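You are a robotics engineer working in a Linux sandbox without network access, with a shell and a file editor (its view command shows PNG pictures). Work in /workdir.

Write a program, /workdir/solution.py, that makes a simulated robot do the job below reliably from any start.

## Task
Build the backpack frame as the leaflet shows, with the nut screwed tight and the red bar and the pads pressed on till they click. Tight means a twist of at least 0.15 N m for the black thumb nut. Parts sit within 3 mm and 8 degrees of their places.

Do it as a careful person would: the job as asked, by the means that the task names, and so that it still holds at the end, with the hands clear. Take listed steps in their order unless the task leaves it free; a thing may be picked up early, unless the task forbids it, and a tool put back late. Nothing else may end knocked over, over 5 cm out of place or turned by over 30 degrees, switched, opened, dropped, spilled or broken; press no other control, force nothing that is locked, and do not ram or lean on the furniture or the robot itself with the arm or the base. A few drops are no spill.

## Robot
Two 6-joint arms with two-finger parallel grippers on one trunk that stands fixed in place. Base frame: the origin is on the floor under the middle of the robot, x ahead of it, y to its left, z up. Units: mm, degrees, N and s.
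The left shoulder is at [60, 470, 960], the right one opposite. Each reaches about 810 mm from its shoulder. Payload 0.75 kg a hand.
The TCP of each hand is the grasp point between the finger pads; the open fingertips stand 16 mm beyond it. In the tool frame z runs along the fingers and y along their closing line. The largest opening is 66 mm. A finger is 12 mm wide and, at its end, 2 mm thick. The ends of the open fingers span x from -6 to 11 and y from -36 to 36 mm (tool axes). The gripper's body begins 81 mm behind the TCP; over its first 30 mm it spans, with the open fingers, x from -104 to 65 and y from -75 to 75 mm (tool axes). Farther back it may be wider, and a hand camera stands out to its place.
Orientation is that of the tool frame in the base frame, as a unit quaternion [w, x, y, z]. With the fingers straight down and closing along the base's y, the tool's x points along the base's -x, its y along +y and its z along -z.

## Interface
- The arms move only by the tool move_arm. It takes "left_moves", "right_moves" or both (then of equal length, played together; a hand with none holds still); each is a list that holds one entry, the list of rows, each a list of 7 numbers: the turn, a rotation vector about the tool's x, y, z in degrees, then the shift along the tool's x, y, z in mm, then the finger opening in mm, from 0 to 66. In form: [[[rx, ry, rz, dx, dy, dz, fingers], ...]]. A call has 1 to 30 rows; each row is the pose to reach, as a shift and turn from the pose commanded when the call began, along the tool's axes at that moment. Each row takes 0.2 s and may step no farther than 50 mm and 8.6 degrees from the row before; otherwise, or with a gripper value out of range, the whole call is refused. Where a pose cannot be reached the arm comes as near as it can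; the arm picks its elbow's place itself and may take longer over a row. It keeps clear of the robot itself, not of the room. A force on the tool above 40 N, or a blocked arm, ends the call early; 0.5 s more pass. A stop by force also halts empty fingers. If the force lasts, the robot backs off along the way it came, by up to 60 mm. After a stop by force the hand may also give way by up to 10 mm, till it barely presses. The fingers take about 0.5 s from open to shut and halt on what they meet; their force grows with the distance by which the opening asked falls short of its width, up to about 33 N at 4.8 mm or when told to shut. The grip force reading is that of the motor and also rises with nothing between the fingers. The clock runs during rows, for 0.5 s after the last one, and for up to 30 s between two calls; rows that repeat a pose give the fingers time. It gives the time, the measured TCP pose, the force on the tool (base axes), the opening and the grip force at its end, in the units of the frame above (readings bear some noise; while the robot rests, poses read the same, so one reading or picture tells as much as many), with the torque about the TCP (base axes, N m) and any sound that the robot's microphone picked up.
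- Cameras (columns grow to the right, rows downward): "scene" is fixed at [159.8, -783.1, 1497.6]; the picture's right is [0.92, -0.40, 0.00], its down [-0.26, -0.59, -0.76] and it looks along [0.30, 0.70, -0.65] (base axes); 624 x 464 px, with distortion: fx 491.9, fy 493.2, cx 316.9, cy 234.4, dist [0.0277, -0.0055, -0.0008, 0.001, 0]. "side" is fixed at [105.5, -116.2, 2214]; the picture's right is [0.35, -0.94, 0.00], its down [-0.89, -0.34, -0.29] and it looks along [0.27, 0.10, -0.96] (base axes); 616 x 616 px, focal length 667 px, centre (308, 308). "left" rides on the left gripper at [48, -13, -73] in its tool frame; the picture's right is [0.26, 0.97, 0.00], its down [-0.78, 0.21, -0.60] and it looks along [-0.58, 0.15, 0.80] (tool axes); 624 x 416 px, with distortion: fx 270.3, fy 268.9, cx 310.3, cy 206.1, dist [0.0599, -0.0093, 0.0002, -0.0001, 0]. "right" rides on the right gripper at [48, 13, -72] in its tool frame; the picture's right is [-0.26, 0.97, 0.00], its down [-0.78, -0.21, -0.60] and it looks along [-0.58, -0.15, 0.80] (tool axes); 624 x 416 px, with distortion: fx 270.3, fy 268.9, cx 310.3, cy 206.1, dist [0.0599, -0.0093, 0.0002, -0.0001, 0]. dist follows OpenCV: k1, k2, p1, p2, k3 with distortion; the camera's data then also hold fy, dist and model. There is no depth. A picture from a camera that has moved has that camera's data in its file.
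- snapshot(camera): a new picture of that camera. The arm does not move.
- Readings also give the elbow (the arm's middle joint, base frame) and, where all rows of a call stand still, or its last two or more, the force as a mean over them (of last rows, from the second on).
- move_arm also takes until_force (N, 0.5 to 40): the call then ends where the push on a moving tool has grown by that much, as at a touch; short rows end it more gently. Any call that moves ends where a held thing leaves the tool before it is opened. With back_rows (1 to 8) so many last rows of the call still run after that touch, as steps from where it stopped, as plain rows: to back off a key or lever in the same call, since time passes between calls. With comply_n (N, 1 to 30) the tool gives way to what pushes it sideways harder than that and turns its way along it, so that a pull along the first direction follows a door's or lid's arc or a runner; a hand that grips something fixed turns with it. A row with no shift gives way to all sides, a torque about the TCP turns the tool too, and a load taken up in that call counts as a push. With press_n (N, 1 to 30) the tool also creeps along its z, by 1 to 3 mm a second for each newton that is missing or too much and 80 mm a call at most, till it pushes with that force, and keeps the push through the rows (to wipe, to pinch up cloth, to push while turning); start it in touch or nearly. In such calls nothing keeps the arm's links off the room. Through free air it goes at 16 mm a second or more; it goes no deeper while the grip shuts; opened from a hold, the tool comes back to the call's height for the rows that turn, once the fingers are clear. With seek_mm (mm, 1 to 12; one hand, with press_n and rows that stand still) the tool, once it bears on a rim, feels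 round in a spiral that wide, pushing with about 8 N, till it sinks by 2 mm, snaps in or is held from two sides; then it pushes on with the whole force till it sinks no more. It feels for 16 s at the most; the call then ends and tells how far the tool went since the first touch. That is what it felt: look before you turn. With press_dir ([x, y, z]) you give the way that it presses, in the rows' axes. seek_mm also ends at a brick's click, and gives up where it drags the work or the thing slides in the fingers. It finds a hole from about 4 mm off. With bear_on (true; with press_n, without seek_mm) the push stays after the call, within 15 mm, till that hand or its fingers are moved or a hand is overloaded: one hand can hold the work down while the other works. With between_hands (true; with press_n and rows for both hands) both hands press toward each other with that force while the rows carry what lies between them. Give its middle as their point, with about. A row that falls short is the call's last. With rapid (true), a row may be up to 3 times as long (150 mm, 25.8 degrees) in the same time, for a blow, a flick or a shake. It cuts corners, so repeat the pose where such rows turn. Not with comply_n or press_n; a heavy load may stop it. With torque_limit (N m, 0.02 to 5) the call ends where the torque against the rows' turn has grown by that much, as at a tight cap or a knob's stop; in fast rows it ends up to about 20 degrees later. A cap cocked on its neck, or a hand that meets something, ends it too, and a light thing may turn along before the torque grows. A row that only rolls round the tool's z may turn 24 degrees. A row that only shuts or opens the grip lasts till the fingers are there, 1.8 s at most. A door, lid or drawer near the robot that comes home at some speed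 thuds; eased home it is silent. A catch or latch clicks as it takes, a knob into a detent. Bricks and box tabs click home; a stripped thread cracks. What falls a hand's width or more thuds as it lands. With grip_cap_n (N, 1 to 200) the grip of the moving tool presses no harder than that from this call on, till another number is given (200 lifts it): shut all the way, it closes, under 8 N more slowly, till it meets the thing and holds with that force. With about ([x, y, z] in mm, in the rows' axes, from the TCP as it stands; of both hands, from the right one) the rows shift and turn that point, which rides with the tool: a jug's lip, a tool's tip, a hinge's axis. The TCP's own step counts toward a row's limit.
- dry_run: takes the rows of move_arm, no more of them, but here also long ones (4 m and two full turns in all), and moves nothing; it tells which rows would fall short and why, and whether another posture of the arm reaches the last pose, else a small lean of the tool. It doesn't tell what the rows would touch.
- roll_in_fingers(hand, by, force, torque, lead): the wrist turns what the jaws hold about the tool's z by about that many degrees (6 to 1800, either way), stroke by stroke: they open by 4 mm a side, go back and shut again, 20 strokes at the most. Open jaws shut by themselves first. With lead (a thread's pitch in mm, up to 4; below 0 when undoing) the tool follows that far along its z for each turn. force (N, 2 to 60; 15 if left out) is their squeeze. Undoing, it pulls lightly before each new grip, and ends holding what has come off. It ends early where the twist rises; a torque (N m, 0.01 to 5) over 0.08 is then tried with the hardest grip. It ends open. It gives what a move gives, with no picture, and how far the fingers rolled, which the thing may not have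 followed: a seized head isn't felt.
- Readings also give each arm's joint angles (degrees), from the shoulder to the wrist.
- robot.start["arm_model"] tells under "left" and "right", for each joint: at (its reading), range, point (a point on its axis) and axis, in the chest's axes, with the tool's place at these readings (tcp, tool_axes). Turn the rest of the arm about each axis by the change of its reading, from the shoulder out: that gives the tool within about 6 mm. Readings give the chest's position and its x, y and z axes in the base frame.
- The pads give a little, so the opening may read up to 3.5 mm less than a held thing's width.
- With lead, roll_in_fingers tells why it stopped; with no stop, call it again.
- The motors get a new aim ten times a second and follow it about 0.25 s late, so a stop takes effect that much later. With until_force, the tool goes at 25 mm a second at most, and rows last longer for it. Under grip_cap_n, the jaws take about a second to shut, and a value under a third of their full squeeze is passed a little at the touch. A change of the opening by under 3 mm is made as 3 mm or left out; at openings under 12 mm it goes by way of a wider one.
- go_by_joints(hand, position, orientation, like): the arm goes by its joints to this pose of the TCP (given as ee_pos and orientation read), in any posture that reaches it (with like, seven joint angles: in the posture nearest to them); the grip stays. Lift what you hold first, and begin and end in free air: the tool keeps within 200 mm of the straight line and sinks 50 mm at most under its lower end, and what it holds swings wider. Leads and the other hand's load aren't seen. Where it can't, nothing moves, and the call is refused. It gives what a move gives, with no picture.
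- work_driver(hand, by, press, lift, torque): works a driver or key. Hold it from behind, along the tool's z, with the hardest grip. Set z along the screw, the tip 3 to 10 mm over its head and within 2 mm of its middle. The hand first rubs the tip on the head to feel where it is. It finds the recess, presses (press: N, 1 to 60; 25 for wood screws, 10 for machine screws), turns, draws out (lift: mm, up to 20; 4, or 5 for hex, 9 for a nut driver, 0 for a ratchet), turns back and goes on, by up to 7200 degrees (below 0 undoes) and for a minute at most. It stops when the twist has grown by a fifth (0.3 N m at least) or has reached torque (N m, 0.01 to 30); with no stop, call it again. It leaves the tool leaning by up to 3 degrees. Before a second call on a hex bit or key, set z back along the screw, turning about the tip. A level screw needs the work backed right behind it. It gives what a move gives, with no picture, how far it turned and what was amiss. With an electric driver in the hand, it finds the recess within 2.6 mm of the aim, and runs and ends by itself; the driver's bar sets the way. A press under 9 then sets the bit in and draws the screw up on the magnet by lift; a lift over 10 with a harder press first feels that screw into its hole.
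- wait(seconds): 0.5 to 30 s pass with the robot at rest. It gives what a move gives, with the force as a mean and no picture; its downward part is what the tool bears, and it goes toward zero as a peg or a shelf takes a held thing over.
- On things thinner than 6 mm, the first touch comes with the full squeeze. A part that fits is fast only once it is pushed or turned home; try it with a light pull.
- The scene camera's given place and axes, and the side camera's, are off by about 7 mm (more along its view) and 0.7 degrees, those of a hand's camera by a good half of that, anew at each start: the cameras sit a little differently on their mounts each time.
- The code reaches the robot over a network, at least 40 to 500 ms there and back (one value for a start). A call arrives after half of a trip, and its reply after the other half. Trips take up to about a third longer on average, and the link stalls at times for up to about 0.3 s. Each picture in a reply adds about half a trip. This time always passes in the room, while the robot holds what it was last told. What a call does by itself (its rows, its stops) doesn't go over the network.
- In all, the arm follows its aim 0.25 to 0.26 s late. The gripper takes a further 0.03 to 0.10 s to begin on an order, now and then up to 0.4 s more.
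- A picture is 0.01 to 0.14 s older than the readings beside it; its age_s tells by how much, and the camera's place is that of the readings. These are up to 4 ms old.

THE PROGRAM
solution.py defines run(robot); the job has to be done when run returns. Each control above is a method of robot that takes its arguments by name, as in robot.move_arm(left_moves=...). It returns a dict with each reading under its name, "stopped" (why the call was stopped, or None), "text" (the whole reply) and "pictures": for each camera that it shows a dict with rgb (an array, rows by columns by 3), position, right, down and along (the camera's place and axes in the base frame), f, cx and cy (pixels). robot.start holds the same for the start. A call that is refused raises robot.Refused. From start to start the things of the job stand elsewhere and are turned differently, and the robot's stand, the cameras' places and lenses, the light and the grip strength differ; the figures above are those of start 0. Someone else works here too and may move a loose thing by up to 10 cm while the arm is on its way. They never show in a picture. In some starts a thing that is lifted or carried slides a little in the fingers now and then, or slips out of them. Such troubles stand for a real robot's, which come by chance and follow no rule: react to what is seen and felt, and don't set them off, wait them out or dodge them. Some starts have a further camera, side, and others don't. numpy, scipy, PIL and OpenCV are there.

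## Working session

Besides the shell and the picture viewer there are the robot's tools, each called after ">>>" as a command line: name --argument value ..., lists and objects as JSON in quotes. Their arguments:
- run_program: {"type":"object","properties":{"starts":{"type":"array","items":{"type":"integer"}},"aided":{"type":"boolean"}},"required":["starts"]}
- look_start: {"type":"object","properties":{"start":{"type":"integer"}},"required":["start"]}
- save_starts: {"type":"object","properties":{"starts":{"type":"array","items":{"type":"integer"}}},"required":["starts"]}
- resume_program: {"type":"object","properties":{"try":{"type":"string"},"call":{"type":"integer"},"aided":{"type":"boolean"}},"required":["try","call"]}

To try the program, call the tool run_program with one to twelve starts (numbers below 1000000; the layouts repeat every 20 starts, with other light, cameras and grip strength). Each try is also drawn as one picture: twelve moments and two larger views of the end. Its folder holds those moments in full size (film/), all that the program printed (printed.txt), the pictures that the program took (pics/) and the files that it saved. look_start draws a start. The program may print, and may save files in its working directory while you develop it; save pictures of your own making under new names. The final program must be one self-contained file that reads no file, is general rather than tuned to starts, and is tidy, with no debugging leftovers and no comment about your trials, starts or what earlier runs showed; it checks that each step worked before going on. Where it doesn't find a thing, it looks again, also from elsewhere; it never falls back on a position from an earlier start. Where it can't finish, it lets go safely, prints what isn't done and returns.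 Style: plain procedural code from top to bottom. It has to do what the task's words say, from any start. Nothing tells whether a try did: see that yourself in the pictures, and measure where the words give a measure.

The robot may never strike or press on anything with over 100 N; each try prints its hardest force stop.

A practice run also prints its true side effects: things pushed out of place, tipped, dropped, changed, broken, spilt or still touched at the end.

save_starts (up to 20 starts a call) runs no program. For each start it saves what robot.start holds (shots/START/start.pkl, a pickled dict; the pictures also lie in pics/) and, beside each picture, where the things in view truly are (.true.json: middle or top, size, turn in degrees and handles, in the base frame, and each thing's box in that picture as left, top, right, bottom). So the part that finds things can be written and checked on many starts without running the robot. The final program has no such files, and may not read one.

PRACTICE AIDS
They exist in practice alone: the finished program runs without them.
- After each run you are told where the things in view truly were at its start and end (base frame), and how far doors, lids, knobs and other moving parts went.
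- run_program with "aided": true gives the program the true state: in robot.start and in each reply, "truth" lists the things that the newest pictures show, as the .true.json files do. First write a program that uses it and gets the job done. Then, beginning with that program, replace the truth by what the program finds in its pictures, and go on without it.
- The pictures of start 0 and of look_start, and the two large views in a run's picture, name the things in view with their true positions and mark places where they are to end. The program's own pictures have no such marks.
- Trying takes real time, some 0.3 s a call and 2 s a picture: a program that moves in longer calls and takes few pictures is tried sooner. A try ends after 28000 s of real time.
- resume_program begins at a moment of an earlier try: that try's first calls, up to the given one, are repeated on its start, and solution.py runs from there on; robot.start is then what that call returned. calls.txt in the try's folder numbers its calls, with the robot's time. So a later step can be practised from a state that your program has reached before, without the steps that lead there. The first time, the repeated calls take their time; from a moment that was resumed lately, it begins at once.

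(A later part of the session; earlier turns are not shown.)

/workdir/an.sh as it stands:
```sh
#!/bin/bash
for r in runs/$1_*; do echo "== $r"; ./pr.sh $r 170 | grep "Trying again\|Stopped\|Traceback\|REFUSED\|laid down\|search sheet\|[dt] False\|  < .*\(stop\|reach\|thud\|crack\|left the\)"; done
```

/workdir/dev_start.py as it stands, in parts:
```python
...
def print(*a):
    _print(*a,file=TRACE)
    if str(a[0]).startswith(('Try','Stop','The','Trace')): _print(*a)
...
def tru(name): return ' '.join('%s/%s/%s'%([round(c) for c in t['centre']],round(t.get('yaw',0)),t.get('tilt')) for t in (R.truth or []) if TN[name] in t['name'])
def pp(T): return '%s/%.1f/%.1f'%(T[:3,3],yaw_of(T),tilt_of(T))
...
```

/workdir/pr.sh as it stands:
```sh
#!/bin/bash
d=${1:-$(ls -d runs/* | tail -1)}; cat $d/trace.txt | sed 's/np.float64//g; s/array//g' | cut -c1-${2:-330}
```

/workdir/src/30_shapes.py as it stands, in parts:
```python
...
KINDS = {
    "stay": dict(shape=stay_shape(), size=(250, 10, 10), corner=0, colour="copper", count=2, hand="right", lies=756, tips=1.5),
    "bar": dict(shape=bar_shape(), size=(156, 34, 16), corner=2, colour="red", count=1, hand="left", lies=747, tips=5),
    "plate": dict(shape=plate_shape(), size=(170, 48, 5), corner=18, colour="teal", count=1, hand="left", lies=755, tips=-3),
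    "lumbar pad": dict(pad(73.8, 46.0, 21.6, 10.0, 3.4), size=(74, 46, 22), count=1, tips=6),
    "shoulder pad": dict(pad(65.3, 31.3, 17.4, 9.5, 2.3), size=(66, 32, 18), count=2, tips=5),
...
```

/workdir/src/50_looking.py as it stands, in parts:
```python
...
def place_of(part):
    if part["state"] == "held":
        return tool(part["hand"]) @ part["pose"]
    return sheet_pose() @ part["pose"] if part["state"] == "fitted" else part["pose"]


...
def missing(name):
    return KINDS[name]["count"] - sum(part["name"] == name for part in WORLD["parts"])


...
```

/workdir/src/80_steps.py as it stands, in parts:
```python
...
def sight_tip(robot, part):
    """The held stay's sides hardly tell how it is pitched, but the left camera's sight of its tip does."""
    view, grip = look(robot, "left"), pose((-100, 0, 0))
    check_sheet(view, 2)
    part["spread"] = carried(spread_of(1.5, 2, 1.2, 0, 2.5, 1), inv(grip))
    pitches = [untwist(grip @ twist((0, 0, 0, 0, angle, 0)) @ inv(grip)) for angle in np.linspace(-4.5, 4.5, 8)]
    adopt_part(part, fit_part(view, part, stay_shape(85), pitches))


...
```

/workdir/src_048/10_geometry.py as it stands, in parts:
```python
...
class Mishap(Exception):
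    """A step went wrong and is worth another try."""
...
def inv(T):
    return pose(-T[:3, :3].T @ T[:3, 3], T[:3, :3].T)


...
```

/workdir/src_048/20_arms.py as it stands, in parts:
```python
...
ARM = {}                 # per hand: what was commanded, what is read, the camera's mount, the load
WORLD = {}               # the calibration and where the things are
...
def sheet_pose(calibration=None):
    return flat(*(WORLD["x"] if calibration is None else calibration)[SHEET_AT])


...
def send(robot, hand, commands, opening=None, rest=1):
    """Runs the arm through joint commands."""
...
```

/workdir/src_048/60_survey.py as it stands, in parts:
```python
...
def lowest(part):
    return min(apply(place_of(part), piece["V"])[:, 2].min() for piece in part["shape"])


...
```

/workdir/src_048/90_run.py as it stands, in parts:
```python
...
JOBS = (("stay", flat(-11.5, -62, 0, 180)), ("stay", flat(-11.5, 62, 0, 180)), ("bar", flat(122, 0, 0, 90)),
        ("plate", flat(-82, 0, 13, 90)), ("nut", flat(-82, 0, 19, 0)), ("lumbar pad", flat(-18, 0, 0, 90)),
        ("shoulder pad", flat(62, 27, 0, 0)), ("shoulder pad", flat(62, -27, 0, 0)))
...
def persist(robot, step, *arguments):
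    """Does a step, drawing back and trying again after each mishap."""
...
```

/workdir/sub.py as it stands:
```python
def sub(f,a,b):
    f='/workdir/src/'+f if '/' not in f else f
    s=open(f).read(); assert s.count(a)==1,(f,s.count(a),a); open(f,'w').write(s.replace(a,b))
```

>>> run_program --starts '[162,163,164,165,166,167,168,169]' --aided true

```text
start 162: the program ran to its end; ended at 930 s after 475 calls; force stops 0; side effects: none; picture: runs/050_start162/film.png
truly, at the start (base frame, mm): frame stay middle [505.0, -365.0, 761.0], turned 89.0 degrees; frame stay middle [504.0, -425.0, 761.0], turned 89.0 degrees; teal hip plate middle [541.0, 363.0, 758.0], turned -93.0 degrees; red top bar middle [540.0, 278.0, 756.0], turned -93.0 degrees; black thumb nut middle [404.0, 279.0, 754.0], turned -3.0 degrees; shoulder pad middle [409.0, 374.0, 757.0], turned -93.0 degrees; shoulder pad middle [346.0, 378.0, 757.0], turned -93.0 degrees; lumbar pad middle [321.0, 258.0, 759.0], turned -106.0 degrees; pad board middle [478.0, 322.0, 748.0], turned -93.0 degrees; backpack frame sheet middle [470.0, 30.0, 755.0], turned -90.0 degrees
truly, at the end (base frame, mm): frame stay middle [405.0, 37.0, 749.0], turned 179.0 degrees; frame stay middle [528.0, 36.0, 749.0], turned 180.0 degrees; teal hip plate middle [468.0, 108.0, 759.0], turned -91.0 degrees; red top bar middle [465.0, -96.0, 752.0], turned -90.0 degrees; black thumb nut middle [467.0, 108.0, 768.0], turned 154.0 degrees; shoulder pad middle [493.0, -36.0, 753.0], turned -90.0 degrees; shoulder pad middle [439.0, -36.0, 753.0], turned -91.0 degrees; lumbar pad middle [467.0, 44.0, 755.0], turned -90.0 degrees; stay board middle [504.0, -396.0, 750.0], turned -91.0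 degrees; pad board middle [478.0, 322.0, 748.0], turned -93.0 degrees; teal cord lock barrel middle [610.0, -695.0, 764.0], turned -90.0 degrees; backpack frame sheet middle [466.0, 26.0, 755.0], turned -90.0 degrees
Trying again: the shoulder pad is not where it was
The frame is built.

start 163: the program ran to its end; ended at 927 s after 488 calls; force stops 0; side effects: none; picture: runs/050_start163/film.png
truly, at the start (base frame, mm): frame stay middle [594.0, -354.0, 761.0], turned 97.0 degrees; frame stay middle [601.0, -413.0, 761.0], turned 97.0 degrees; teal hip plate middle [598.0, 373.0, 758.0], turned -89.0 degrees; red top bar middle [605.0, 288.0, 756.0], turned -89.0 degrees; black thumb nut middle [496.0, 251.0, 754.0], turned 126.0 degrees; shoulder pad middle [466.0, 373.0, 757.0], turned -89.0 degrees; shoulder pad middle [403.0, 372.0, 757.0], turned -89.0 degrees; lumbar pad middle [420.0, 277.0, 759.0], turned 1.0 degrees; pad board middle [539.0, 327.0, 748.0], turned -89.0 degrees; backpack frame sheet middle [520.0, 30.0, 755.0], turned -90.0 degrees
truly, at the end (base frame, mm): frame stay middle [456.0, 43.0, 749.0], turned 177.0 degrees; frame stay middle [580.0, 39.0, 749.0], turned 178.0 degrees; teal hip plate middle [520.0, 114.0, 759.0], turned -93.0 degrees; red top bar middle [512.0, -90.0, 752.0], turned -92.0 degrees; black thumb nut middle [521.0, 114.0, 768.0], turned -82.0 degrees; shoulder pad middle [488.0, -29.0, 753.0], turned 87.0 degrees; shoulder pad middle [542.0, -31.0, 753.0], turned 87.0 degrees; lumbar pad middle [518.0, 50.0, 755.0], turned 88.0 degrees; pad board middle [539.0, 327.0, 748.0], turned -89.0 degrees; stay board middle [598.0, -384.0, 750.0], turned -83.0 degrees; backpack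 frame sheet middle [517.0, 32.0, 755.0], turned -92.0 degrees; teal cord lock barrel middle [660.0, -695.0, 764.0], turned -90.0 degrees
Trying again: the plate slipped out of the fingers
The frame is built.

start 164: the program ran to its end; ended at 1018 s after 520 calls; force stops 0; side effects: none; picture: runs/050_start164/film.png
truly, at the start (base frame, mm): frame stay middle [575.0, -406.0, 761.0], turned 115.0 degrees; frame stay middle [600.0, -460.0, 761.0], turned 115.0 degrees; teal hip plate middle [580.0, 300.0, 758.0], turned -90.0 degrees; red top bar middle [585.0, 215.0, 756.0], turned -90.0 degrees; black thumb nut middle [468.0, 193.0, 754.0], turned 90.0 degrees; shoulder pad middle [449.0, 335.0, 757.0], turned 113.0 degrees; shoulder pad middle [355.0, 360.0, 754.0], turned -53.0 degrees; lumbar pad middle [373.0, 142.0, 756.0], turned -175.0 degrees; pad board middle [520.0, 255.0, 748.0], turned -90.0 degrees; backpack frame sheet middle [520.0, -20.0, 755.0], turned -90.0 degrees
truly, at the end (base frame, mm): frame stay middle [451.0, -9.0, 749.0], turned 179.0 degrees; frame stay middle [575.0, -12.0, 749.0], turned 179.0 degrees; teal hip plate middle [514.0, 60.0, 759.0], turned -92.0 degrees; red top bar middle [511.0, -144.0, 752.0], turned -91.0 degrees; black thumb nut middle [515.0, 60.0, 768.0], turned 177.0 degrees; shoulder pad middle [539.0, -84.0, 753.0], turned -91.0 degrees; shoulder pad middle [485.0, -83.0, 753.0], turned 89.0 degrees; lumbar pad middle [513.0, -4.0, 755.0], turned -91.0 degrees; pad board middle [520.0, 255.0, 748.0], turned -90.0 degrees; stay board middle [588.0, -434.0, 750.0], turned -65.0 degrees
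The frame is built.

start 165: the program ran to its end; ended at 859 s after 485 calls; force stops 0; side effects: none; picture: runs/050_start165/film.png
truly, at the start (base frame, mm): frame stay middle [577.0, -288.0, 761.0], turned 105.0 degrees; frame stay middle [593.0, -346.0, 761.0], turned 105.0 degrees; teal hip plate middle [630.0, 400.0, 758.0], turned -90.0 degrees; red top bar middle [635.0, 315.0, 756.0], turned -90.0 degrees; black thumb nut middle [518.0, 293.0, 754.0], turned 90.0 degrees; shoulder pad middle [498.0, 403.0, 757.0], turned -90.0 degrees; shoulder pad middle [428.0, 396.0, 757.0], turned -22.0 degrees; lumbar pad middle [450.0, 308.0, 759.0], turned 0.0 degrees; pad board middle [570.0, 355.0, 748.0], turned -90.0 degrees; backpack frame sheet middle [570.0, 80.0, 755.0], turned -90.0 degrees
truly, at the end (base frame, mm): frame stay middle [504.0, 90.0, 749.0], turned 179.0 degrees; frame stay middle [627.0, 90.0, 749.0], turned 179.0 degrees; teal hip plate middle [566.0, 162.0, 759.0], turned -91.0 degrees; red top bar middle [563.0, -42.0, 752.0], turned -91.0 degrees; black thumb nut middle [566.0, 162.0, 768.0], turned -99.0 degrees; shoulder pad middle [537.0, 18.0, 753.0], turned 89.0 degrees; shoulder pad middle [591.0, 17.0, 753.0], turned 89.0 degrees; lumbar pad middle [565.0, 98.0, 755.0], turned 89.0 degrees; pad board middle [570.0, 355.0, 748.0], turned -90.0 degrees; stay board middle [585.0, -317.0, 750.0], turned -75.0 degrees; backpack frame sheet middle [565.0, 80.0, 755.0], turned -91.0 degrees; teal cord lock barrel middle [710.0, -645.0, 764.0], turned -90.0 degrees
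The frame is built.

start 166: the program ran to its end; ended at 751 s after 442 calls; force stops 0; side effects: none; picture: runs/050_start166/film.png
truly, at the start (base frame, mm): frame stay middle [554.0, -297.0, 761.0], turned 107.0 degrees; frame stay middle [572.0, -354.0, 761.0], turned 107.0 degrees; teal hip plate middle [580.0, 400.0, 758.0], turned -90.0 degrees; red top bar middle [596.0, 326.0, 756.0], turned 77.0 degrees; black thumb nut middle [461.0, 337.0, 754.0], turned -48.0 degrees; shoulder pad middle [448.0, 403.0, 757.0], turned -90.0 degrees; shoulder pad middle [377.0, 370.0, 757.0], turned -23.0 degrees; lumbar pad middle [381.0, 283.0, 759.0], turned 175.0 degrees; backpack frame sheet middle [520.0, 80.0, 755.0], turned -90.0 degrees; pad board middle [520.0, 355.0, 748.0], turned -90.0 degrees
truly, at the end (base frame, mm): frame stay middle [456.0, 92.0, 749.0], turned 179.0 degrees; frame stay middle [579.0, 90.0, 749.0], turned 178.0 degrees; teal hip plate middle [519.0, 162.0, 759.0], turned -92.0 degrees; red top bar middle [515.0, -41.0, 752.0], turned -91.0 degrees; black thumb nut middle [519.0, 163.0, 768.0], turned 132.0 degrees; shoulder pad middle [489.0, 19.0, 753.0], turned 89.0 degrees; shoulder pad middle [543.0, 18.0, 753.0], turned 89.0 degrees; lumbar pad middle [518.0, 99.0, 755.0], turned -91.0 degrees; pad board middle [520.0, 355.0, 748.0], turned -90.0 degrees; stay board middle [563.0, -327.0, 750.0], turned -73.0 degrees; backpack frame sheet middle [517.0, 81.0, 755.0], turned -91.0 degrees; teal cord lock barrel middle [660.0, -645.0, 764.0], turned -90.0 degrees
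Trying again: the nut is not where it was
The frame is built.

start 167: the program ran to its end; ended at 934 s after 500 calls; force stops 0; side effects: none; picture: runs/050_start167/film.png
truly, at the start (base frame, mm): frame stay middle [484.0, -422.0, 761.0], turned 90.0 degrees; frame stay middle [484.0, -482.0, 761.0], turned 90.0 degrees; teal hip plate middle [530.0, 300.0, 758.0], turned -90.0 degrees; red top bar middle [535.0, 215.0, 756.0], turned -90.0 degrees; black thumb nut middle [418.0, 193.0, 754.0], turned 90.0 degrees; shoulder pad middle [398.0, 303.0, 757.0], turned -90.0 degrees; shoulder pad middle [306.0, 375.0, 749.0], turned 45.0 degrees; lumbar pad middle [350.0, 208.0, 759.0], turned 0.0 degrees; pad board middle [470.0, 255.0, 748.0], turned -90.0 degrees; backpack frame sheet middle [470.0, -20.0, 755.0], turned -90.0 degrees
truly, at the end (base frame, mm): frame stay middle [409.0, -2.0, 749.0], turned 179.0 degrees; frame stay middle [533.0, -5.0, 749.0], turned 179.0 degrees; teal hip plate middle [472.0, 67.0, 759.0], turned -92.0 degrees; red top bar middle [469.0, -137.0, 752.0], turned -91.0 degrees; black thumb nut middle [472.0, 67.0, 768.0], turned -173.0 degrees; shoulder pad middle [497.0, -78.0, 753.0], turned 89.0 degrees; shoulder pad middle [443.0, -77.0, 753.0], turned 89.0 degrees; lumbar pad middle [471.0, 3.0, 755.0], turned 89.0 degrees; stay board middle [484.0, -452.0, 750.0], turned -90.0 degrees; pad board middle [470.0, 255.0, 748.0], turned -90.0 degrees; backpack frame sheet middle [471.0, -15.0, 755.0], turned -91.0 degrees; teal cord lock barrel middle [610.0, -745.0, 764.0], turned -90.0 degrees
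Trying again: the bar is not where it was
The frame is built.

start 168: the program ran to its end; ended at 928 s after 484 calls; force stops 0; side effects: none; picture: runs/050_start168/film.png
truly, at the start (base frame, mm): frame stay middle [557.0, -279.0, 761.0], turned 78.0 degrees; frame stay middle [545.0, -338.0, 761.0], turned 78.0 degrees; teal hip plate middle [630.0, 400.0, 758.0], turned -90.0 degrees; red top bar middle [635.0, 315.0, 756.0], turned -90.0 degrees; black thumb nut middle [518.0, 293.0, 754.0], turned 90.0 degrees; shoulder pad middle [498.0, 403.0, 757.0], turned -90.0 degrees; shoulder pad middle [411.0, 471.0, 753.0], turned 101.0 degrees; lumbar pad middle [427.0, 272.0, 759.0], turned 96.0 degrees; pad board middle [570.0, 355.0, 748.0], turned -90.0 degrees; backpack frame sheet middle [570.0, 80.0, 755.0], turned -90.0 degrees
truly, at the end (base frame, mm): frame stay middle [510.0, 90.0, 749.0], turned 178.0 degrees; frame stay middle [633.0, 87.0, 749.0], turned 178.0 degrees; teal hip plate middle [573.0, 159.0, 759.0], turned -92.0 degrees; red top bar middle [567.0, -44.0, 752.0], turned -91.0 degrees; black thumb nut middle [573.0, 160.0, 768.0], turned -120.0 degrees; shoulder pad middle [596.0, 15.0, 753.0], turned 88.0 degrees; shoulder pad middle [542.0, 17.0, 753.0], turned -92.0 degrees; lumbar pad middle [572.0, 96.0, 755.0], turned 88.0 degrees; stay board middle [551.0, -310.0, 750.0], turned -102.0 degrees; pad board middle [570.0, 355.0, 748.0], turned -90.0 degrees; backpack frame sheet middle [571.0, 78.0, 755.0], turned -92.0 degrees; teal cord lock barrel middle [710.0, -645.0, 764.0], turned -90.0 degrees
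The frame is built.

start 169: the program ran to its end; ended at 817 s after 436 calls; force stops 0; side effects: none; picture: runs/050_start169/film.png
truly, at the start (base frame, mm): frame stay middle [505.0, -336.0, 761.0], turned 101.0 degrees; frame stay middle [516.0, -395.0, 761.0], turned 101.0 degrees; teal hip plate middle [532.0, 360.0, 758.0], turned -89.0 degrees; red top bar middle [538.0, 275.0, 756.0], turned -89.0 degrees; black thumb nut middle [440.0, 205.0, 746.0], turned -180.0 degrees; shoulder pad middle [400.0, 361.0, 757.0], turned -89.0 degrees; shoulder pad middle [319.0, 331.0, 757.0], turned 177.0 degrees; lumbar pad middle [318.0, 218.0, 758.0], turned 142.0 degrees; backpack frame sheet middle [470.0, 30.0, 755.0], turned -90.0 degrees; pad board middle [472.0, 314.0, 748.0], turned -89.0 degrees; leaflet middle [757.0, -33.0, 873.0], turned -91.0 degrees; stay board middle [511.0, -366.0, 750.0], turned -79.0 degrees
truly, at the end (base frame, mm): frame stay middle [401.0, 43.0, 749.0], turned 178.0 degrees; frame stay middle [525.0, 38.0, 749.0], turned 178.0 degrees; teal hip plate middle [465.0, 111.0, 759.0], turned -92.0 degrees; red top bar middle [457.0, -93.0, 752.0], turned -92.0 degrees; black thumb nut middle [465.0, 111.0, 768.0], turned 29.0 degrees; shoulder pad middle [432.0, -32.0, 753.0], turned 88.0 degrees; shoulder pad middle [486.0, -34.0, 753.0], turned -92.0 degrees; lumbar pad middle [462.0, 47.0, 755.0], turned -92.0 degrees; pad board middle [472.0, 314.0, 748.0], turned -89.0 degrees; stay board middle [511.0, -366.0, 750.0], turned -79.0 degrees; teal cord lock barrel middle [610.0, -695.0, 764.0], turned -90.0 degrees; backpack frame sheet middle [462.0, 29.0, 755.0], turned -92.0 degrees
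The frame is built.
```

```bash
cd /workdir; ls runs/050_start163; cat runs/050_start163/printed.txt | head; ./an.sh 050; grep -h "turned True" runs/050_*/trace.txt | cut -c1-70
```

```text
calls.txt
film
film.png
log.pkl
pics
printed.txt
solution.py
state_job0.pkl
state_job1.pkl
state_job2.pkl
state_job3.pkl
state_job4.pkl
state_job5.pkl
state_job6.pkl
state_job7.pkl
state_job8.pkl
trace.txt
Trying again: the plate slipped out of the fingers
The frame is built.
== runs/050_start162
   226 turned False  q5 139 tcp [-82.5   1.2  42.3]
   241 turned False  q5 139 tcp [-80.2  -1.7  42.0]
   253 turned False  q5 139 tcp [-80.1  -1.6  40.1]
   269 turned False  q5 139 tcp [-80.7  -0.5  40.6]
   286 turned False  q5 140 tcp [-80.7  -2.0  39.6]
   300 turned False  q5 140 tcp [-81.7  -1.2  40.0]
   313 turned False  q5 139 tcp [-80.7  -2.0  39.4]
   341 turned False 0.05 0.07 0.03 0.06 0.03 q5 139 tcp [-80.4  -1.4  36.2]
Trying again: the shoulder pad is not where it was
== runs/050_start163
Trying again: the plate slipped out of the fingers
   265 turned False  q5 139 tcp [-81.4   0.5  43.6]
   278 turned False  q5 139 tcp [-80.8  -0.5  41.9]
   290 turned False  q5 139 tcp [-79.0  -1.3  39.1]
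   303 turned False  q5 139 tcp [-80.1  -0.6  40.4]
   316 turned False  q5 139 tcp [-79.8  -1.7  39.1]
   328 turned False  q5 139 tcp [-80.5   0.2  38.7]
   343 turned False  q5 139 tcp [-80.3  -0.7  37.7]
   368 turned False 0.07 0.00 0.10 0.09 0.10 q5 139 tcp [-79.1  -2.0  36.4]
== runs/050_start164
   267 turned False  q5 140 tcp [-81.8   0.2  42.8]
   280 turned False  q5 139 tcp [-82.0  -1.5  42.7]
   292 turned False  q5 139 tcp [-82.7  -2.2  40.2]
   304 turned False  q5 139 tcp [-82.5  -2.2  39.2]
   317 turned False  q5 139 tcp [-82.3  -2.4  38.9]
   329 turned False  q5 139 tcp [-82.5  -2.7  36.9]
   341 turned False  q5 139 tcp [-82.3  -2.1  36.7]
   364 turned False 0.06 0.05 0.05 0.07 0.05 q5 140 tcp [-82.6  -2.8  36.0]
  laid down lumbar pad [ 506.0  392.0  740.3]/165.0/0.0
== runs/050_start165
   236 turned False  q5 140 tcp [-81.5  -0.1  43.5]
   249 turned False  q5 140 tcp [-81.1  -0.1  41.7]
   262 turned False  q5 140 tcp [-79.5  -0.1  42.0]
   277 turned False  q5 140 tcp [-79.8  -0.3  40.0]
   289 turned False  q5 139 tcp [-80.4   0.2  38.5]
   303 turned False  q5 140 tcp [-80.7  -0.5  38.0]
   315 turned False  q5 140 tcp [-80.2   0.1  38.0]
   338 turned False 0.06 0.05 0.08 0.06 0.02 q5 138 tcp [-79.1  -0.0  37.3]
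== runs/050_start166
  search sheet
Trying again: the nut is not where it was
   217 turned False  q5 139 tcp [-81.1  -0.3  43.7]
   229 turned False  q5 140 tcp [-80.4  -0.9  42.4]
   243 turned False  q5 139 tcp [-80.4  -1.5  40.4]
   256 turned False  q5 139 tcp [-81.0  -0.5  40.0]
   268 turned False  q5 139 tcp [-81.3  -0.6  38.4]
   280 turned False  q5 140 tcp [-81.2  -0.7  37.2]
   305 turned False 0.05 0.02 0.06 0.03 0.06 q5 135 tcp [-80.5  -1.0  37.8]
   331 turned False 0.03 0.07 0.06 0.07 0.07 q5 135 tcp [-81.7  -0.0  38.4]
== runs/050_start167
Trying again: the bar is not where it was
   240 turned False  q5 139 tcp [-81.2  -0.6  45.2]
   255 turned False  q5 139 tcp [-81.5  -0.3  41.9]
   267 turned False  q5 139 tcp [-81.5  -2.1  41.1]
   281 turned False  q5 139 tcp [-81.1  -1.6  41.0]
   294 turned False  q5 139 tcp [-81.9  -1.8  39.6]
   306 turned False  q5 139 tcp [-81.8  -1.2  39.0]
   319 turned False  q5 139 tcp [-81.4  -0.8  38.6]
   346 turned False -0.01 -0.01 -0.04 -0.07 0.00 q5 140 tcp [-81.7  -2.2  36.7]
== runs/050_start168
   241 turned False  q5 139 tcp [-80.7   0.0  45.5]
   255 turned False  q5 139 tcp [-80.1  -1.8  41.1]
   271 turned False  q5 140 tcp [-80.3  -1.0  41.5]
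   286 turned False  q5 139 tcp [-81.5  -0.0  41.7]
   299 turned False  q5 139 tcp [-80.0  -1.2  38.8]
   313 turned False  q5 139 tcp [-80.6  -0.4  39.8]
   326 turned False  q5 139 tcp [-80.3  -0.4  37.5]
   339 turned False  q5 139 tcp [-80.3  -1.0  36.9]
== runs/050_start169
   215 turned False  q5 140 tcp [-82.5   0.3  46.5]
   230 turned False  q5 139 tcp [-81.4  -0.6  42.2]
   244 turned False  q5 139 tcp [-81.1  -1.1  41.1]
   257 turned False  q5 139 tcp [-80.2  -1.2  39.5]
   270 turned False  q5 139 tcp [-80.3  -1.2  39.4]
   282 turned False  q5 139 tcp [-79.9  -1.3  38.1]
   295 turned False  q5 139 tcp [-80.9  -1.0  37.5]
   318 turned False 0.03 0.03 0.04 0.01 0.01 q5 140 tcp [-79.5  -1.7  35.9]
   360 turned True 0.02 0.08 0.20 0.06 0.45 q5 7 tcp [-83.1   2.5  38.
   376 turned True -0.03 0.05 0.19 0.19 0.35 q5 -102 tcp [-85.3  -1.2 
   387 turned True 0.06 0.02 0.10 0.09 0.48 q5 -4 tcp [-82.7   1.1  37
   403 turned True 0.05 0.00 -0.02 -0.08 0.28 q5 -112 tcp [-84.0  -1.6
   383 turned True 0.02 0.05 0.16 0.26 0.44 q5 -1 tcp [-80.7   1.2  37
   395 turned True 0.06 0.00 -0.02 -0.01 0.34 q5 -111 tcp [-83.1   0.4
   354 turned True 0.04 0.02 0.00 0.11 0.49 q5 -24 tcp [-84.2  -0.3  3
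   373 turned True 0.03 0.02 0.16 0.12 0.32 q5 -98 tcp [-82.6  -3.1  3
   346 turned True -0.04 0.05 0.11 0.10 0.35 q5 -46 tcp [-83.6   0.7  
   359 turned True 0.01 0.03 -0.01 0.01 0.36 q5 -116 tcp [-84.5  -1.6 
   362 turned True 0.00 0.05 -0.01 0.18 0.30 q5 -10 tcp [-81.1   1.5  
   374 turned True -0.01 -0.06 -0.03 0.04 0.42 q5 -111 tcp [-84.4  -0.
   361 turned True 0.08 0.06 0.05 0.18 0.33 q5 34 tcp [-82.6   2.3  38
   374 turned True 0.04 0.01 -0.03 -0.01 0.39 q5 -106 tcp [-83.8  -2.4
   337 turned True 0.01 0.07 0.09 0.14 0.38 q5 -11 tcp [-83.5   1.1  3
   350 turned True 0.00 -0.02 0.02 0.08 0.35 q5 -111 tcp [-83.1  -1.1 
```

View /workdir/runs/050_start163/film.png

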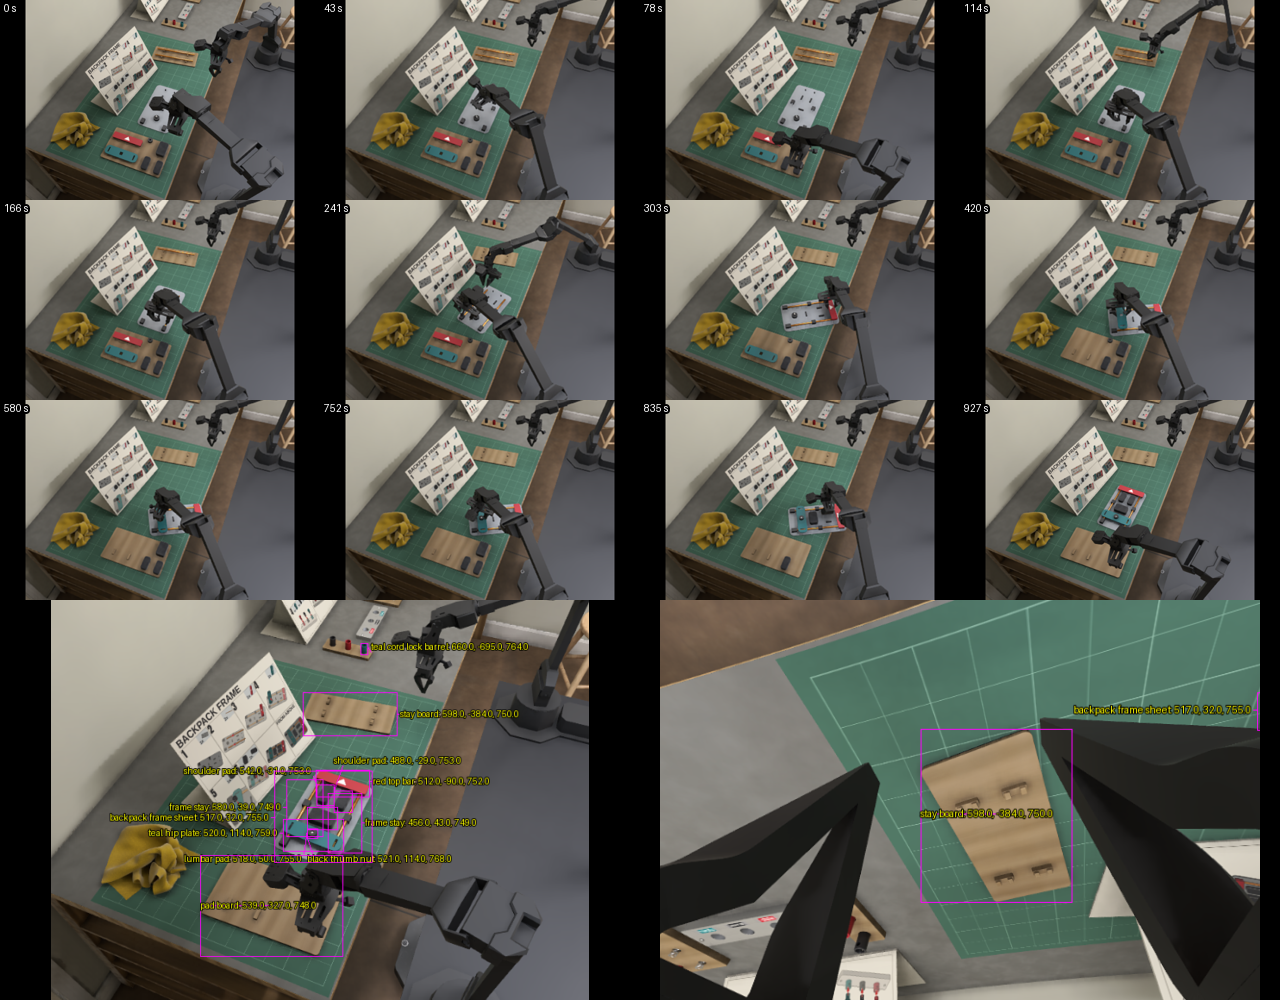

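```bash
cd /workdir && sed -i 's/\\|\[dt\] False//; s/\[dt\] False/sheet False\\|held False/' an.sh && cat > an.sh <<'E'
#!/bin/bash
for r in runs/$1_*; do echo "== $r"; ./pr.sh $r 170 | grep "Trying again\|Stopped\|Traceback\|REFUSED\|laid down\|search sheet\|sheet False\|held False\|  < .*\(stop\|reach\|thud\|crack\|left the\)"; done
E
for s in 162 166 167; do echo "=== $s"; ./pr.sh runs/050_start$s 200 | head -8;  ./pr.sh runs/050_start$s 200 | grep -B3 -A5 "not where it was"; done; ./pr.sh runs/050_start166 200 | grep -B4 -A3 "search sheet"; grep -h "tip sighted" runs/050_*/trace.txt | cut -c1-190
```

```text
=== 162
  survey left 4 
     bar [ 547.3  274.4  747.4]/-3.9/2.3 0.91 
     plate [ 548.7  359.8  755.7]/176.1/0.8 0.98 
     lumbar pad [ 328.4  256.1  748.2]/163.2/1.3 0.80 
     shoulder pad [ 416.9  371.5  748.2]/86.1/1.0 0.94 
     shoulder pad [ 354.3  375.8  748.2]/86.3/0.9 0.92 
     nut [ 411.3  277.0  749.1]/-0.1/2.6 0.92
  survey right 4 
   404 release [-18.1  -0.1   0.6]/-90.0/0.1
==== shoulder pad
checkpoint job6 406 t 792.0
Trying again: the shoulder pad is not where it was
  survey left 2 
     shoulder pad [ 354.3  375.8  748.2]/86.3/0.9 0.92 
     shoulder pad [ 427.2  321.1  748.1]/85.3/3.5 0.93
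   417 again shoulder pad 67 0.78 [ 0.1  0.0 -1.4  4.7  1.7  0.3] 0.8 [ 427.8  321.5  748.1]/84.9/1.8 | [421, 324, 757]/-95/0 [346, 378, 757]/-94/0
   420 grip miss [ 0.5  1.3  0.1] open 48 lean 0 w 31.2 q5 73
=== 166
  search sheet
  survey left 4 
     bar [ 598.1  324.1  748.2]/166.3/2.2 0.94 
     plate [ 583.6  398.4  754.9]/-0.4/0.4 0.97 
     lumbar pad [ 383.9  283.2  748.0]/84.7/0.6 0.81 
     shoulder pad [ 450.9  402.3  748.0]/89.4/2.1 0.92 
     shoulder pad [ 380.1  369.9  748.0]/156.5/2.5 0.78 
     nut [ 463.9  336.6  748.0]/0.0/2.2 0.88
   185 seated 140 1.00 [ 0.1 -0.0  0.6  0.8  0.3 -0.0] [-0.5 -0.2  1.2  0.7  0.4 -0.0] | [522, 144, 759]/-144/0
==== nut
checkpoint job4 185 t 320.7
Trying again: the nut is not where it was
  survey left 2 
     nut [ 544.2  346.3  747.0]/-0.0/1.5 0.87
   196 again nut 34 0.70 [ 1.1  0.7  3.4  0.9 -0.8  0.0] 1.7 [ 544.1  346.5  748.7]/0.0/0.9 | [540, 348, 754]/-38/0
   199 grip miss [ 0.6  1.5  0.2] open 41 lean 0 w 24.2 q5 12
   201 held True 35 0.84 [ 0.4  0.1 -1.3 -0.1  1.2  0.0] X [  0.9   0.1  18.9] [-0.4  0.1] w 24.2 | [541, 348, 796]/-38/0
=== 167
  survey left 4 
     bar [ 537.1  213.5  749.4]/-0.3/0.6 0.88 
     plate [ 534.2  297.5  756.0]/-0.4/0.3 0.98 
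     lumbar pad [ 353.9  206.8  748.8]/89.4/0.8 0.90 
     shoulder pad [ 402.3  301.6  748.6]/89.7/1.4 0.95 
     shoulder pad [ 311.1  372.2  744.4]/44.8/2.9 0.84 
     nut [ 422.0  191.1  748.1]/-0.0/1.1 0.90
  survey right 4 
   131 sheet True 235 0.99 [-0.3  0.1 -0.0  0.0  0.0  0.1] -> [ 418.1  -25.3  743.1 -149.5] [416, -25, 755]/-149/0
   134 grip miss [ 2.9  3.5  0.5] open 32 lean 0 w 19.1 q5 97
   139 sheet True 227 0.99 [ 0.0 -3.1 -0.1 -0.0 -0.0 -0.1] -> [ 419.2   -2.9  743.1 -164.6] [417, -2, 755]/-164/0
Trying again: the bar is not where it was
  survey left 2 
     bar [ 503.1  244.3  747.6]/0.7/1.3 0.95
   150 again bar 105 0.71 [-0.2 -1.1  1.2  9.6 -0.4 -0.2] 1.0 [ 503.5  244.4  746.7]/0.7/0.8 | [500, 246, 756]/-89/0
   153 grip miss [ 1.1  1.0  0.2] open 41.0 lean 0 w 32.5 q5 -26
   155 held True 137 0.92 [ 0.1 -0.0 -0.1  0.2 -0.1  0.2] X [ 2.2 -0.0 19.7] [-0.0 -0.2] w 32.5 | [499, 245, 800]/-89/0
  search sheet
  survey left 4 
     bar [ 598.1  324.1  748.2]/166.3/2.2 0.94 
     plate [ 583.6  398.4  754.9]/-0.4/0.4 0.97 
   65 stay 11 1.00 [-0.1 -0.0  0.2 -0.0 -0.1 -0.0] [ 43.9 -62.8  10.0] [293.9 -62.5  10.0] tip sighted [407, -139, 753]/-180/90 [504, -425, 761]/89/90
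   112 stay 11 1.00 [-0.0 -0.6 -0.0 -0.0  0.0 -0.1] [ 45.1  61.8   9.9] [ 295.1   61.8   10.0] tip sighted [403, 52, 749]/175/90 [511, -139, 753]/175/90
   64 stay 11 1.00 [ 0.0 -0.2 -0.9 -0.0  0.5 -0.0] [ 46.2 -61.6   6.4] [296.1 -61.4  11.8] tip sighted [459, -140, 752]/-180/91 [601, -413, 761]/97/90
   111 stay 9 1.00 [ 0.1 -0.2 -1.3  0.0  0.7 -0.1] [ 44.5  61.6   4.6] [ 294.4   62.6   12.0] tip sighted [447, 52, 749]/166/90 [525, -153, 751]/167/91
   61 stay 11 1.00 [-0.0 -0.5  0.8 -0.0 -0.4 -0.2] [ 44.3 -59.9  10.1] [294.3 -60.2   9.9] tip sighted [460, -189, 753]/180/90 [600, -460, 761]/115/90
   110 stay 10 1.00 [ 0.1 -0.6  0.5 -0.0 -0.3 -0.2] [ 43.4  62.1   7.8] [ 293.4   61.3    9.1] tip sighted [455, 7, 749]/170/90 [546, -191, 752]/170/90
   76 stay 11 1.00 [ 0.0 -0.1  0.5  0.0 -0.3 -0.1] [ 45.7 -62.9   8.7] [295.7 -62.0  10.7] tip sighted [383, -56, 753]/151/90 [593, -345, 761]/105/90
   110 stay 11 1.00 [ 0.1 -0.3 -0.7 -0.0  0.4 -0.2] [ 43.9  61.7   9.1] [ 293.9   61.3    9.9] tip sighted [476, 105, 749]/150/90 [493, -113, 753]/150/90
   65 stay 11 1.00 [-0.0  0.2  0.9  0.0 -0.5  0.1] [ 44.5 -62.6   9.4] [294.5 -61.9   9.8] tip sighted [458, -88, 753]/-180/90 [572, -354, 761]/107/90
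   112 stay 11 1.00 [ 0.0  0.2  1.0  0.0 -0.6  0.0] [ 43.9  60.2   9.4] [ 293.9   61.9    8.9] tip sighted [431, 106, 749]/161/90 [486, -104, 753]/161/89
   62 stay 11 1.00 [-0.0 -0.7 -0.4 -0.0  0.2 -0.1] [ 44.3 -62.4   7.2] [294.3 -62.5  10.1] tip sighted [408, -188, 752]/-180/90 [484, -482, 761]/90/90
   98 stay 11 1.00 [ 0.0 -0.6 -0.1 -0.0  0.1 -0.2] [ 46.0  63.0   9.4] [ 296.0   61.1   10.5] tip sighted [410, -5, 749]/180/90 [533, -188, 753]/180/90
   75 stay 11 1.00 [-0.0  0.3 -0.4  0.0  0.2  0.1] [ 45.7 -63.6   7.1] [295.7 -62.6   8.9] tip sighted [436, -69, 751]/165/90 [545, -338, 761]/78/90
   124 stay 12 1.00 [-0.0  0.5 -0.5  0.0  0.2  0.1] [ 45.0  61.1   8.6] [ 295.0   61.7    9.8] tip sighted [469, 126, 749]/146/90 [471, -92, 753]/146/90
   62 stay 11 1.00 [-0.0  0.2  0.9  0.0 -0.5  0.1] [ 44.5 -63.7   9.7] [294.5 -62.0  10.2] tip sighted [407, -138, 753]/-180/90 [516, -395, 761]/101/90
   109 stay 11 1.00 [ 0.1 -0.5  0.6 -0.0 -0.3 -0.2] [ 44.3  61.5  10.9] [ 294.3   61.1   10.3] tip sighted [379, 45, 749]/161/90 [434, -166, 754]/160/89
```

```bash
cd /workdir && cp -r src src_050 && for r in runs/0*; do if grep -q "Trying a drop\|slipped out" $r/trace.txt 2>/dev/null; then echo "== $r"; ./pr.sh $r 260 | awk '/Trying a drop/{print substr($0,1,90); next} /slipped out/{print; f=1; next} /Stopped/{print; f=0} f&&/ again /{sub(/.*\|/,"      truth:"); print; f=0}'; fi; done | head -150
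```

```text
== runs/025_start20
Trying again: the stay slipped out of the fingers
      truth: [591, 287, 756]/-94/0
Stopped, as the sheet does not come to where it is needed. Not done: stay, stay, bar, plate, nut, lumbar pad, shoulder pad, shoulder pad.
== runs/025_start23
Trying again: the stay slipped out of the fingers
      truth: [509, -179, 747]/156/89 [601, -413, 761]/97/90
Trying again: the stay slipped out of the fingers
Stopped, as not found: stay. Not done: stay, stay, bar, plate, nut, lumbar pad, shoulder pad, shoulder pad.
== runs/025_start29
Trying again: the stay slipped out of the fingers
      truth: [424, 50, 749]/156/90 [515, -396, 761]/101/90
Stopped, as a step failed again and again. Not done: stay, bar, plate, nut, lumbar pad, shoulder pad, shoulder pad.
== runs/028_start29
Trying again: the stay slipped out of the fingers
      truth: [365, 49, 749]/170/90 [504, -399, 761]/101/90
== runs/034_start23
Trying a drop of the stay at 12 of 37 [336.9 -41.8  38.7]/123.8/5.6 call 56
Trying again: the stay slipped out of the fingers
Stopped, as not found: stay. Not done: stay, stay, bar, plate, nut, lumbar pad, shoulder pad, shoulder pad.
== runs/034_start34
Trying a drop of the stay at 35 of 40 [209.3 -46.3  43.6]/168.9/2.9 call 68
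Trying again: the stay slipped out of the fingers
      truth: [427, -149, 748]/-27/89 [554, -393, 761]/75/90
Trying a drop of the stay at 10 of 31 [ 294.8  187.2   41.7]/132.9/3.9 call 140
Trying again: the stay slipped out of the fingers
      truth: [481, 71, 749]/-35/90 [511, -347, 753]/99/90
Trying a drop of the plate at 13 of 14 [-100.4   11.1   50.8]/90.1/0.2 call 312
Trying again: the plate slipped out of the fingers
      truth: [440, 117, 768]/-94/17
Trying a drop of the lumbar pad at 4 of 7 [-91.5  -9.2  50.3]/-94.5/7.0 call 545
Trying again: the lumbar pad slipped out of the fingers
Stopped, as not found: lumbar pad. Not done: lumbar pad, shoulder pad, shoulder pad.
== runs/034_start41
Trying a drop of the stay at 35 of 36 [ 184.9   62.3   46.2]/178.6/0.8 call 105
Trying again: the stay slipped out of the fingers
      truth: [445, 41, 749]/165/90 [500, -176, 748]/-17/89
Trying a drop of the bar at 15 of 15 [125.7  -1.6  47.6]/89.5/0.3 call 176
Trying again: the bar slipped out of the fingers
      truth: [353, -23, 759]/-148/35
Trying again: the bar slipped out of the fingers
Stopped, as not found: bar. Not done: bar, plate, nut, lumbar pad, shoulder pad, shoulder pad.
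== runs/034_start45
Trying a drop of the stay at 23 of 33 [ 218.8   12.5   44.1]/164.4/2.1 call 68
Trying again: the stay slipped out of the fingers
      truth: [436, -153, 747]/140/89 [593, -345, 761]/105/90
Trying a drop of the stay at 27 of 27 [ 176.2   61.8   47.6]/-179.7/0.5 call 126
Trying again: the stay slipped out of the fingers
      truth: [463, 92, 749]/156/90 [499, -129, 748]/155/89
Trying a drop of the bar at 13 of 16 [ 55.8 -19.1  46.0]/99.8/0.2 call 195
Trying again: the bar slipped out of the fingers
      truth: [449, 69, 761]/-133/1
Trying a drop of the plate at 14 of 14 [-78.5   1.8  46.2]/89.9/0.3 call 246
Trying again: the plate slipped out of the fingers
      truth: [534, 153, 764]/-173/8
Trying a drop of the nut at 8 of 24 [-118.1  -86.7   45.2]/95.3/2.6 call 297
Trying again: the nut slipped out of the fingers
      truth: [561, 246, 750]/24/0
Trying a drop of the lumbar pad at 7 of 7 [-16.1   1.7  46.5]/-90.0/0.4 call 481
Trying again: the lumbar pad slipped out of the fingers
Stopped, as not found: lumbar pad. Not done: lumbar pad, shoulder pad, shoulder pad.
== runs/034_start46
Trying a drop of the stay at 34 of 34 [175.0 -62.4  46.8]/180.0/0.4 call 59
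Trying again: the stay slipped out of the fingers
      truth: [460, -94, 748]/178/89 [572, -354, 761]/107/90
Trying a drop of the bar at 21 of 25 [ 63.3 -18.1  46.2]/67.4/1.4 call 175
Trying again: the bar slipped out of the fingers
      truth: [395, 75, 761]/-167/1
Trying a drop of the plate at 4 of 11 [-204.8 -109.9   52.2]/124.0/0.3 call 214
Trying again: the plate slipped out of the fingers
      truth: [556, 305, 750]/-110/0
Trying a drop of the nut at 20 of 20 [-81.4  -0.5  46.6]/-0.0/2.3 call 261
Trying again: the nut slipped out of the fingers
      truth: [521, 144, 775]/-163/0
Trying a drop of the lumbar pad at 7 of 8 [-20.7 -25.3  45.3]/-95.3/0.2 call 454
Trying again: the lumbar pad slipped out of the fingers
Stopped, as not found: lumbar pad. Not done: lumbar pad, shoulder pad, shoulder pad.
== runs/034_start47
Trying a drop of the plate at 5 of 12 [-239.0   49.8   51.6]/98.0/0.3 call 189
Trying again: the plate slipped out of the fingers
      truth: [464, 195, 759]/-96/6
Trying a drop of the nut at 10 of 13 [-115.3    1.1   45.5]/16.7/3.0 call 232
Trying again: the nut slipped out of the fingers
      truth: [394, 116, 750]/-51/180
Stopped, as a step failed again and again. Not done: nut, lumbar pad, shoulder pad, shoulder pad.
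== runs/034_start52
Trying a drop of the stay at 32 of 48 [282.8 -45.8  35.0]/143.8/7.9 call 61
Trying again: the stay slipped out of the fingers
      truth: [423, -253, 745]/144/90 [538, -432, 761]/70/90
Trying a drop of the lumbar pad at 11 of 11 [-17.2  -0.2  53.6]/-90.1/0.2 call 382
Trying again: the lumbar pad slipped out of the fingers
Stopped, as not found: lumbar pad. Not done: lumbar pad, shoulder pad, shoulder pad.
== runs/034_start59
Trying a drop of the bar at 11 of 15 [ 28.6 -23.9  46.4]/103.8/0.1 call 196
Trying again: the bar slipped out of the fingers
      truth: [415, 96, 760]/-128/3
Trying a drop of the plate at 11 of 11 [-78.8   0.5  52.6]/89.9/0.1 call 247
Trying again: the plate slipped out of the fingers
      truth: [520, 147, 759]/-143/0
Trying a drop of the shoulder pad at 22 of 22 [ 62.8  28.6  46.6]/-0.2/0.2 call 517
Trying again: the shoulder pad slipped out of the fingers
Stopped, as a step failed again and again. Not done: shoulder pad, shoulder pad.
== runs/045_start86
Trying again: the bar slipped out of the fingers
      truth: [340, 5, 752]/-143/0
== runs/048_start95
Trying again: the shoulder pad slipped out of the fingers
      truth: [457, 86, 753]/-126/0 [385, 310, 749]/-163/180
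Stopped, as a step failed again and again. Not done: shoulder pad.
== runs/048_start98
Trying again: the plate slipped out of the fingers
Stopped, as not found: plate. Not done: plate, nut, lumbar pad, shoulder pad, shoulder pad.
== runs/050_start163
Trying again: the plate slipped out of the fingers
      truth: [491, 114, 759]/-151/0
```

```bash
cd /workdir && cat > var7.py <<'E'
FIRST=1
_ss=stay_shape
def stay_shape(cut): return _ss(75)
def watch_stay(r,p,f): sight_tip(r,p)
E
OMP_NUM_THREADS=1 python t11.py var7.py | grep -A4 ^held; ./pr.sh runs/050_start163 200 | grep -B12 -A6 "slipped out" | cut -c1-170; ./pr.sh runs/045_start86 200 | grep -B6 -A3 "slipped out" | cut -c1-170
```

```text
held 53 mean [-1.91 -0.48 -0.08] sd [ 2.92  2.90  0.51] extra -0.88 1.92
    042_start84 59 [-1.82 -1.24  1.24] 1.3
    048_start99 60 [-6.24  1.25 -0.97] -3.3
    045_start91 58 [ 0.73  1.10 -0.95] -2.0
    045_start90 113 [-3.46 -2.83 -0.94] -2.1
==== plate
checkpoint job3 170 t 332.5
  slide [ 472.4   51.4 -147.7] [ 422.4   71.4 -152.7] 6
   173 sheet True 288 0.96 [-0.5 -0.2  0.3  0.1  0.0 -0.0] -> [ 472.5   51.8  742.8 -147.7] [467, 55, 755]/-147/0
   176 grip miss [ 1.4  0.3  0.3] open 32 lean 0 w 19.4 q5 115
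   181 sheet True 281 0.99 [ 0.5 -0.1 -0.3 -0.1  0.0 -0.1] -> [ 424.4   70.9  742.7 -151.7] [419, 74, 755]/-151/0
   184 again plate 167 1.00 [-1.0 -1.0  0.4  0.3  0.2  0.1] 1.4 [ 603.9  369.6  756.1]/1.0/0.4 | [598, 373, 758]/-89/0
   190 grip miss [ 1.0  1.2  0.2] open 64 lean 0 w 46.9 q5 -13
   192 held True 177 0.99 [-0.3 -0.1 -0.4 -0.8 -0.2 -0.0] X [ 2.9 -0.1 11.9] [ 0.2  0.8] w 46.9 | [597, 372, 799]/-89/1
   195 sheet True 107 0.91 [-0.1  0.1 -0.3  0.0 -0.0  0.1] -> [ 424.6   70.9  742.7 -151.7] [419, 74, 755]/-151/0
   195 held True 171 0.96 [ 0.1 -0.0 -0.0 -0.1  0.0 -0.0] X [ 2.7 -0.2 11.9] [ 0.1  0.9] w 46.9 | [492, 113, 792]/-152/0
      off [ 0.3 -0.5 33.1  0.1  0.0 -0.2]
Trying again: the plate slipped out of the fingers
  survey left 2 
     plate [ 497.1  109.9  756.2]/118.4/0.1 0.98
   208 again plate 152 0.96 [ 0.6  0.3  0.3 -0.6 -0.1 -0.1] 0.7 [ 496.5  110.3  756.5]/118.3/0.6 | [491, 114, 759]/-151/0
   215 grip miss [ 0.2  1.8  0.2] open 64 lean 0 w 46.9 q5 21
   217 held True 169 0.96 [-0.3  0.1 -0.5 -0.3  0.2  0.2] X [ 3.1 -0.1 11.4] [-0.0 -0.3] w 46.9 | [491, 113, 800]/-151/0
   219 sheet True 112 0.85 [-0.1 -0.0 -0.2  0.0 -0.0  0.1] -> [ 424.6   71.0  742.6 -151.6] [419, 75, 755]/-151/0
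   153 held True 121 0.73 [ 0.1  0.1 -0.2  0.6 -0.0 -0.0] X [  3.3   0.6  22.8] [ 0.1 -1.2] w 32.5 | [360, 20, 799]/-143/9
      off [ 0.0 -0.5 46.7  0.5  0.3 -0.3]
   156 sheet True 93 0.90 [-0.2 -0.4  0.2  0.0  0.1 -0.0] -> [ 459.9   92.3  743.3 -143.2] [457, 94, 755]/-143/0
   156 held True 122 0.74 [ 0.1  0.2 -0.1  0.7  0.0  0.0] X [  3.2   0.7  22.8] [ 0.1 -2.0] w 32.5 | [361, 20, 768]/-143/8
      off [ 0.1  0.6 15.6  0.7 -0.0 -0.1]
   < 157 move_arm ['stopped in row 5 (left hand): the held thing left the tool; the commanded pose is now the measured one'] w 0.0 65.5
Trying again: the bar slipped out of the fingers
  survey left 2 
     bar [ 341.3    4.6  744.9]/-52.9/1.7 0.93
   167 again bar 120 0.77 [-0.4 -0.3 -2.0 -1.1  1.1 -0.2] 2.2 [ 341.9    4.3  742.8]/-53.1/0.3 | [340, 5, 752]/-143/0
```

```bash
cd /workdir && python - <<'E'
from sub import sub
sub('80_steps.py','stay_shape(85)','stay_shape(75)')
E
cat > drop.py <<'E'
TESTED={}; _follow=follow; DROPS={2:1,4:2,5:2,6:2,7:2}
def follow(robot,hand,poses,opening=None):
    global RNG
    if 'RNG' not in globals(): RNG=np.random.default_rng(int(R.start['pictures']['left']['rgb'][::9,::9].sum()))
    part=ARM[hand]['holds']; job=WORLD.get('job')
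    if part and part['name']==JOBS[min(job,7)][0] and TESTED.get(job,0)<DROPS.get(job,0) and lowest(part)>770 and np.linalg.norm((poses[-1]-poses[0])[:2,3])>10 and not globals().get('NODROP'):
        TESTED[job]=TESTED.get(job,0)+1
        k=min(int(RNG.random()**0.7*1.15*len(poses))+1,len(poses))
        _follow(robot,hand,poses[:k],opening)
        print('Trying a drop of the',part['name'],'at',k,'of',len(poses),pp(inv(sheet_pose())@place_of(part)),'call',R.n)
        send(robot,hand,[ARM[hand]['command']],ARM[hand]['width']+6,rest=3)
        send(robot,hand,[ARM[hand]['command']],0)
        raise Mishap('drop failed')
    _follow(robot,hand,poses,opening)
_survey=survey
def survey(robot,hand,names,near=None):
    try: return _survey(robot,hand,names,near)
    finally:
        if near is not None: print('   truth now',names[0],tru(names[0]))
def real_run(robot):
    persist(robot, look_round)
    for done in range(len(JOBS)):
        try: persist(robot, fit_next, JOBS[done:])
        except Trouble as t:
            name=JOBS[done][0]; print('Stopped job',done,name,t)
            try: persist(robot,withdraw)
            except Trouble as t: print('Stopped withdraw',t); return
            if not missing(name):
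                ps=[p for p in WORLD['parts'] if p['name']==name and (p['state']=='loose' or name=='nut')]
                p=max(ps,key=lambda p:p.get('tries',-1)); p.update(pose=place_of(p),state='loose'); p.update(state='fitted',pose=inv(sheet_pose())@p['pose'])
            else: KINDS[name]['count']-=1
    persist(robot, put_sheet_back); persist(robot,withdraw)
E
./mk.sh drop.py
```

```text
(no output)
```

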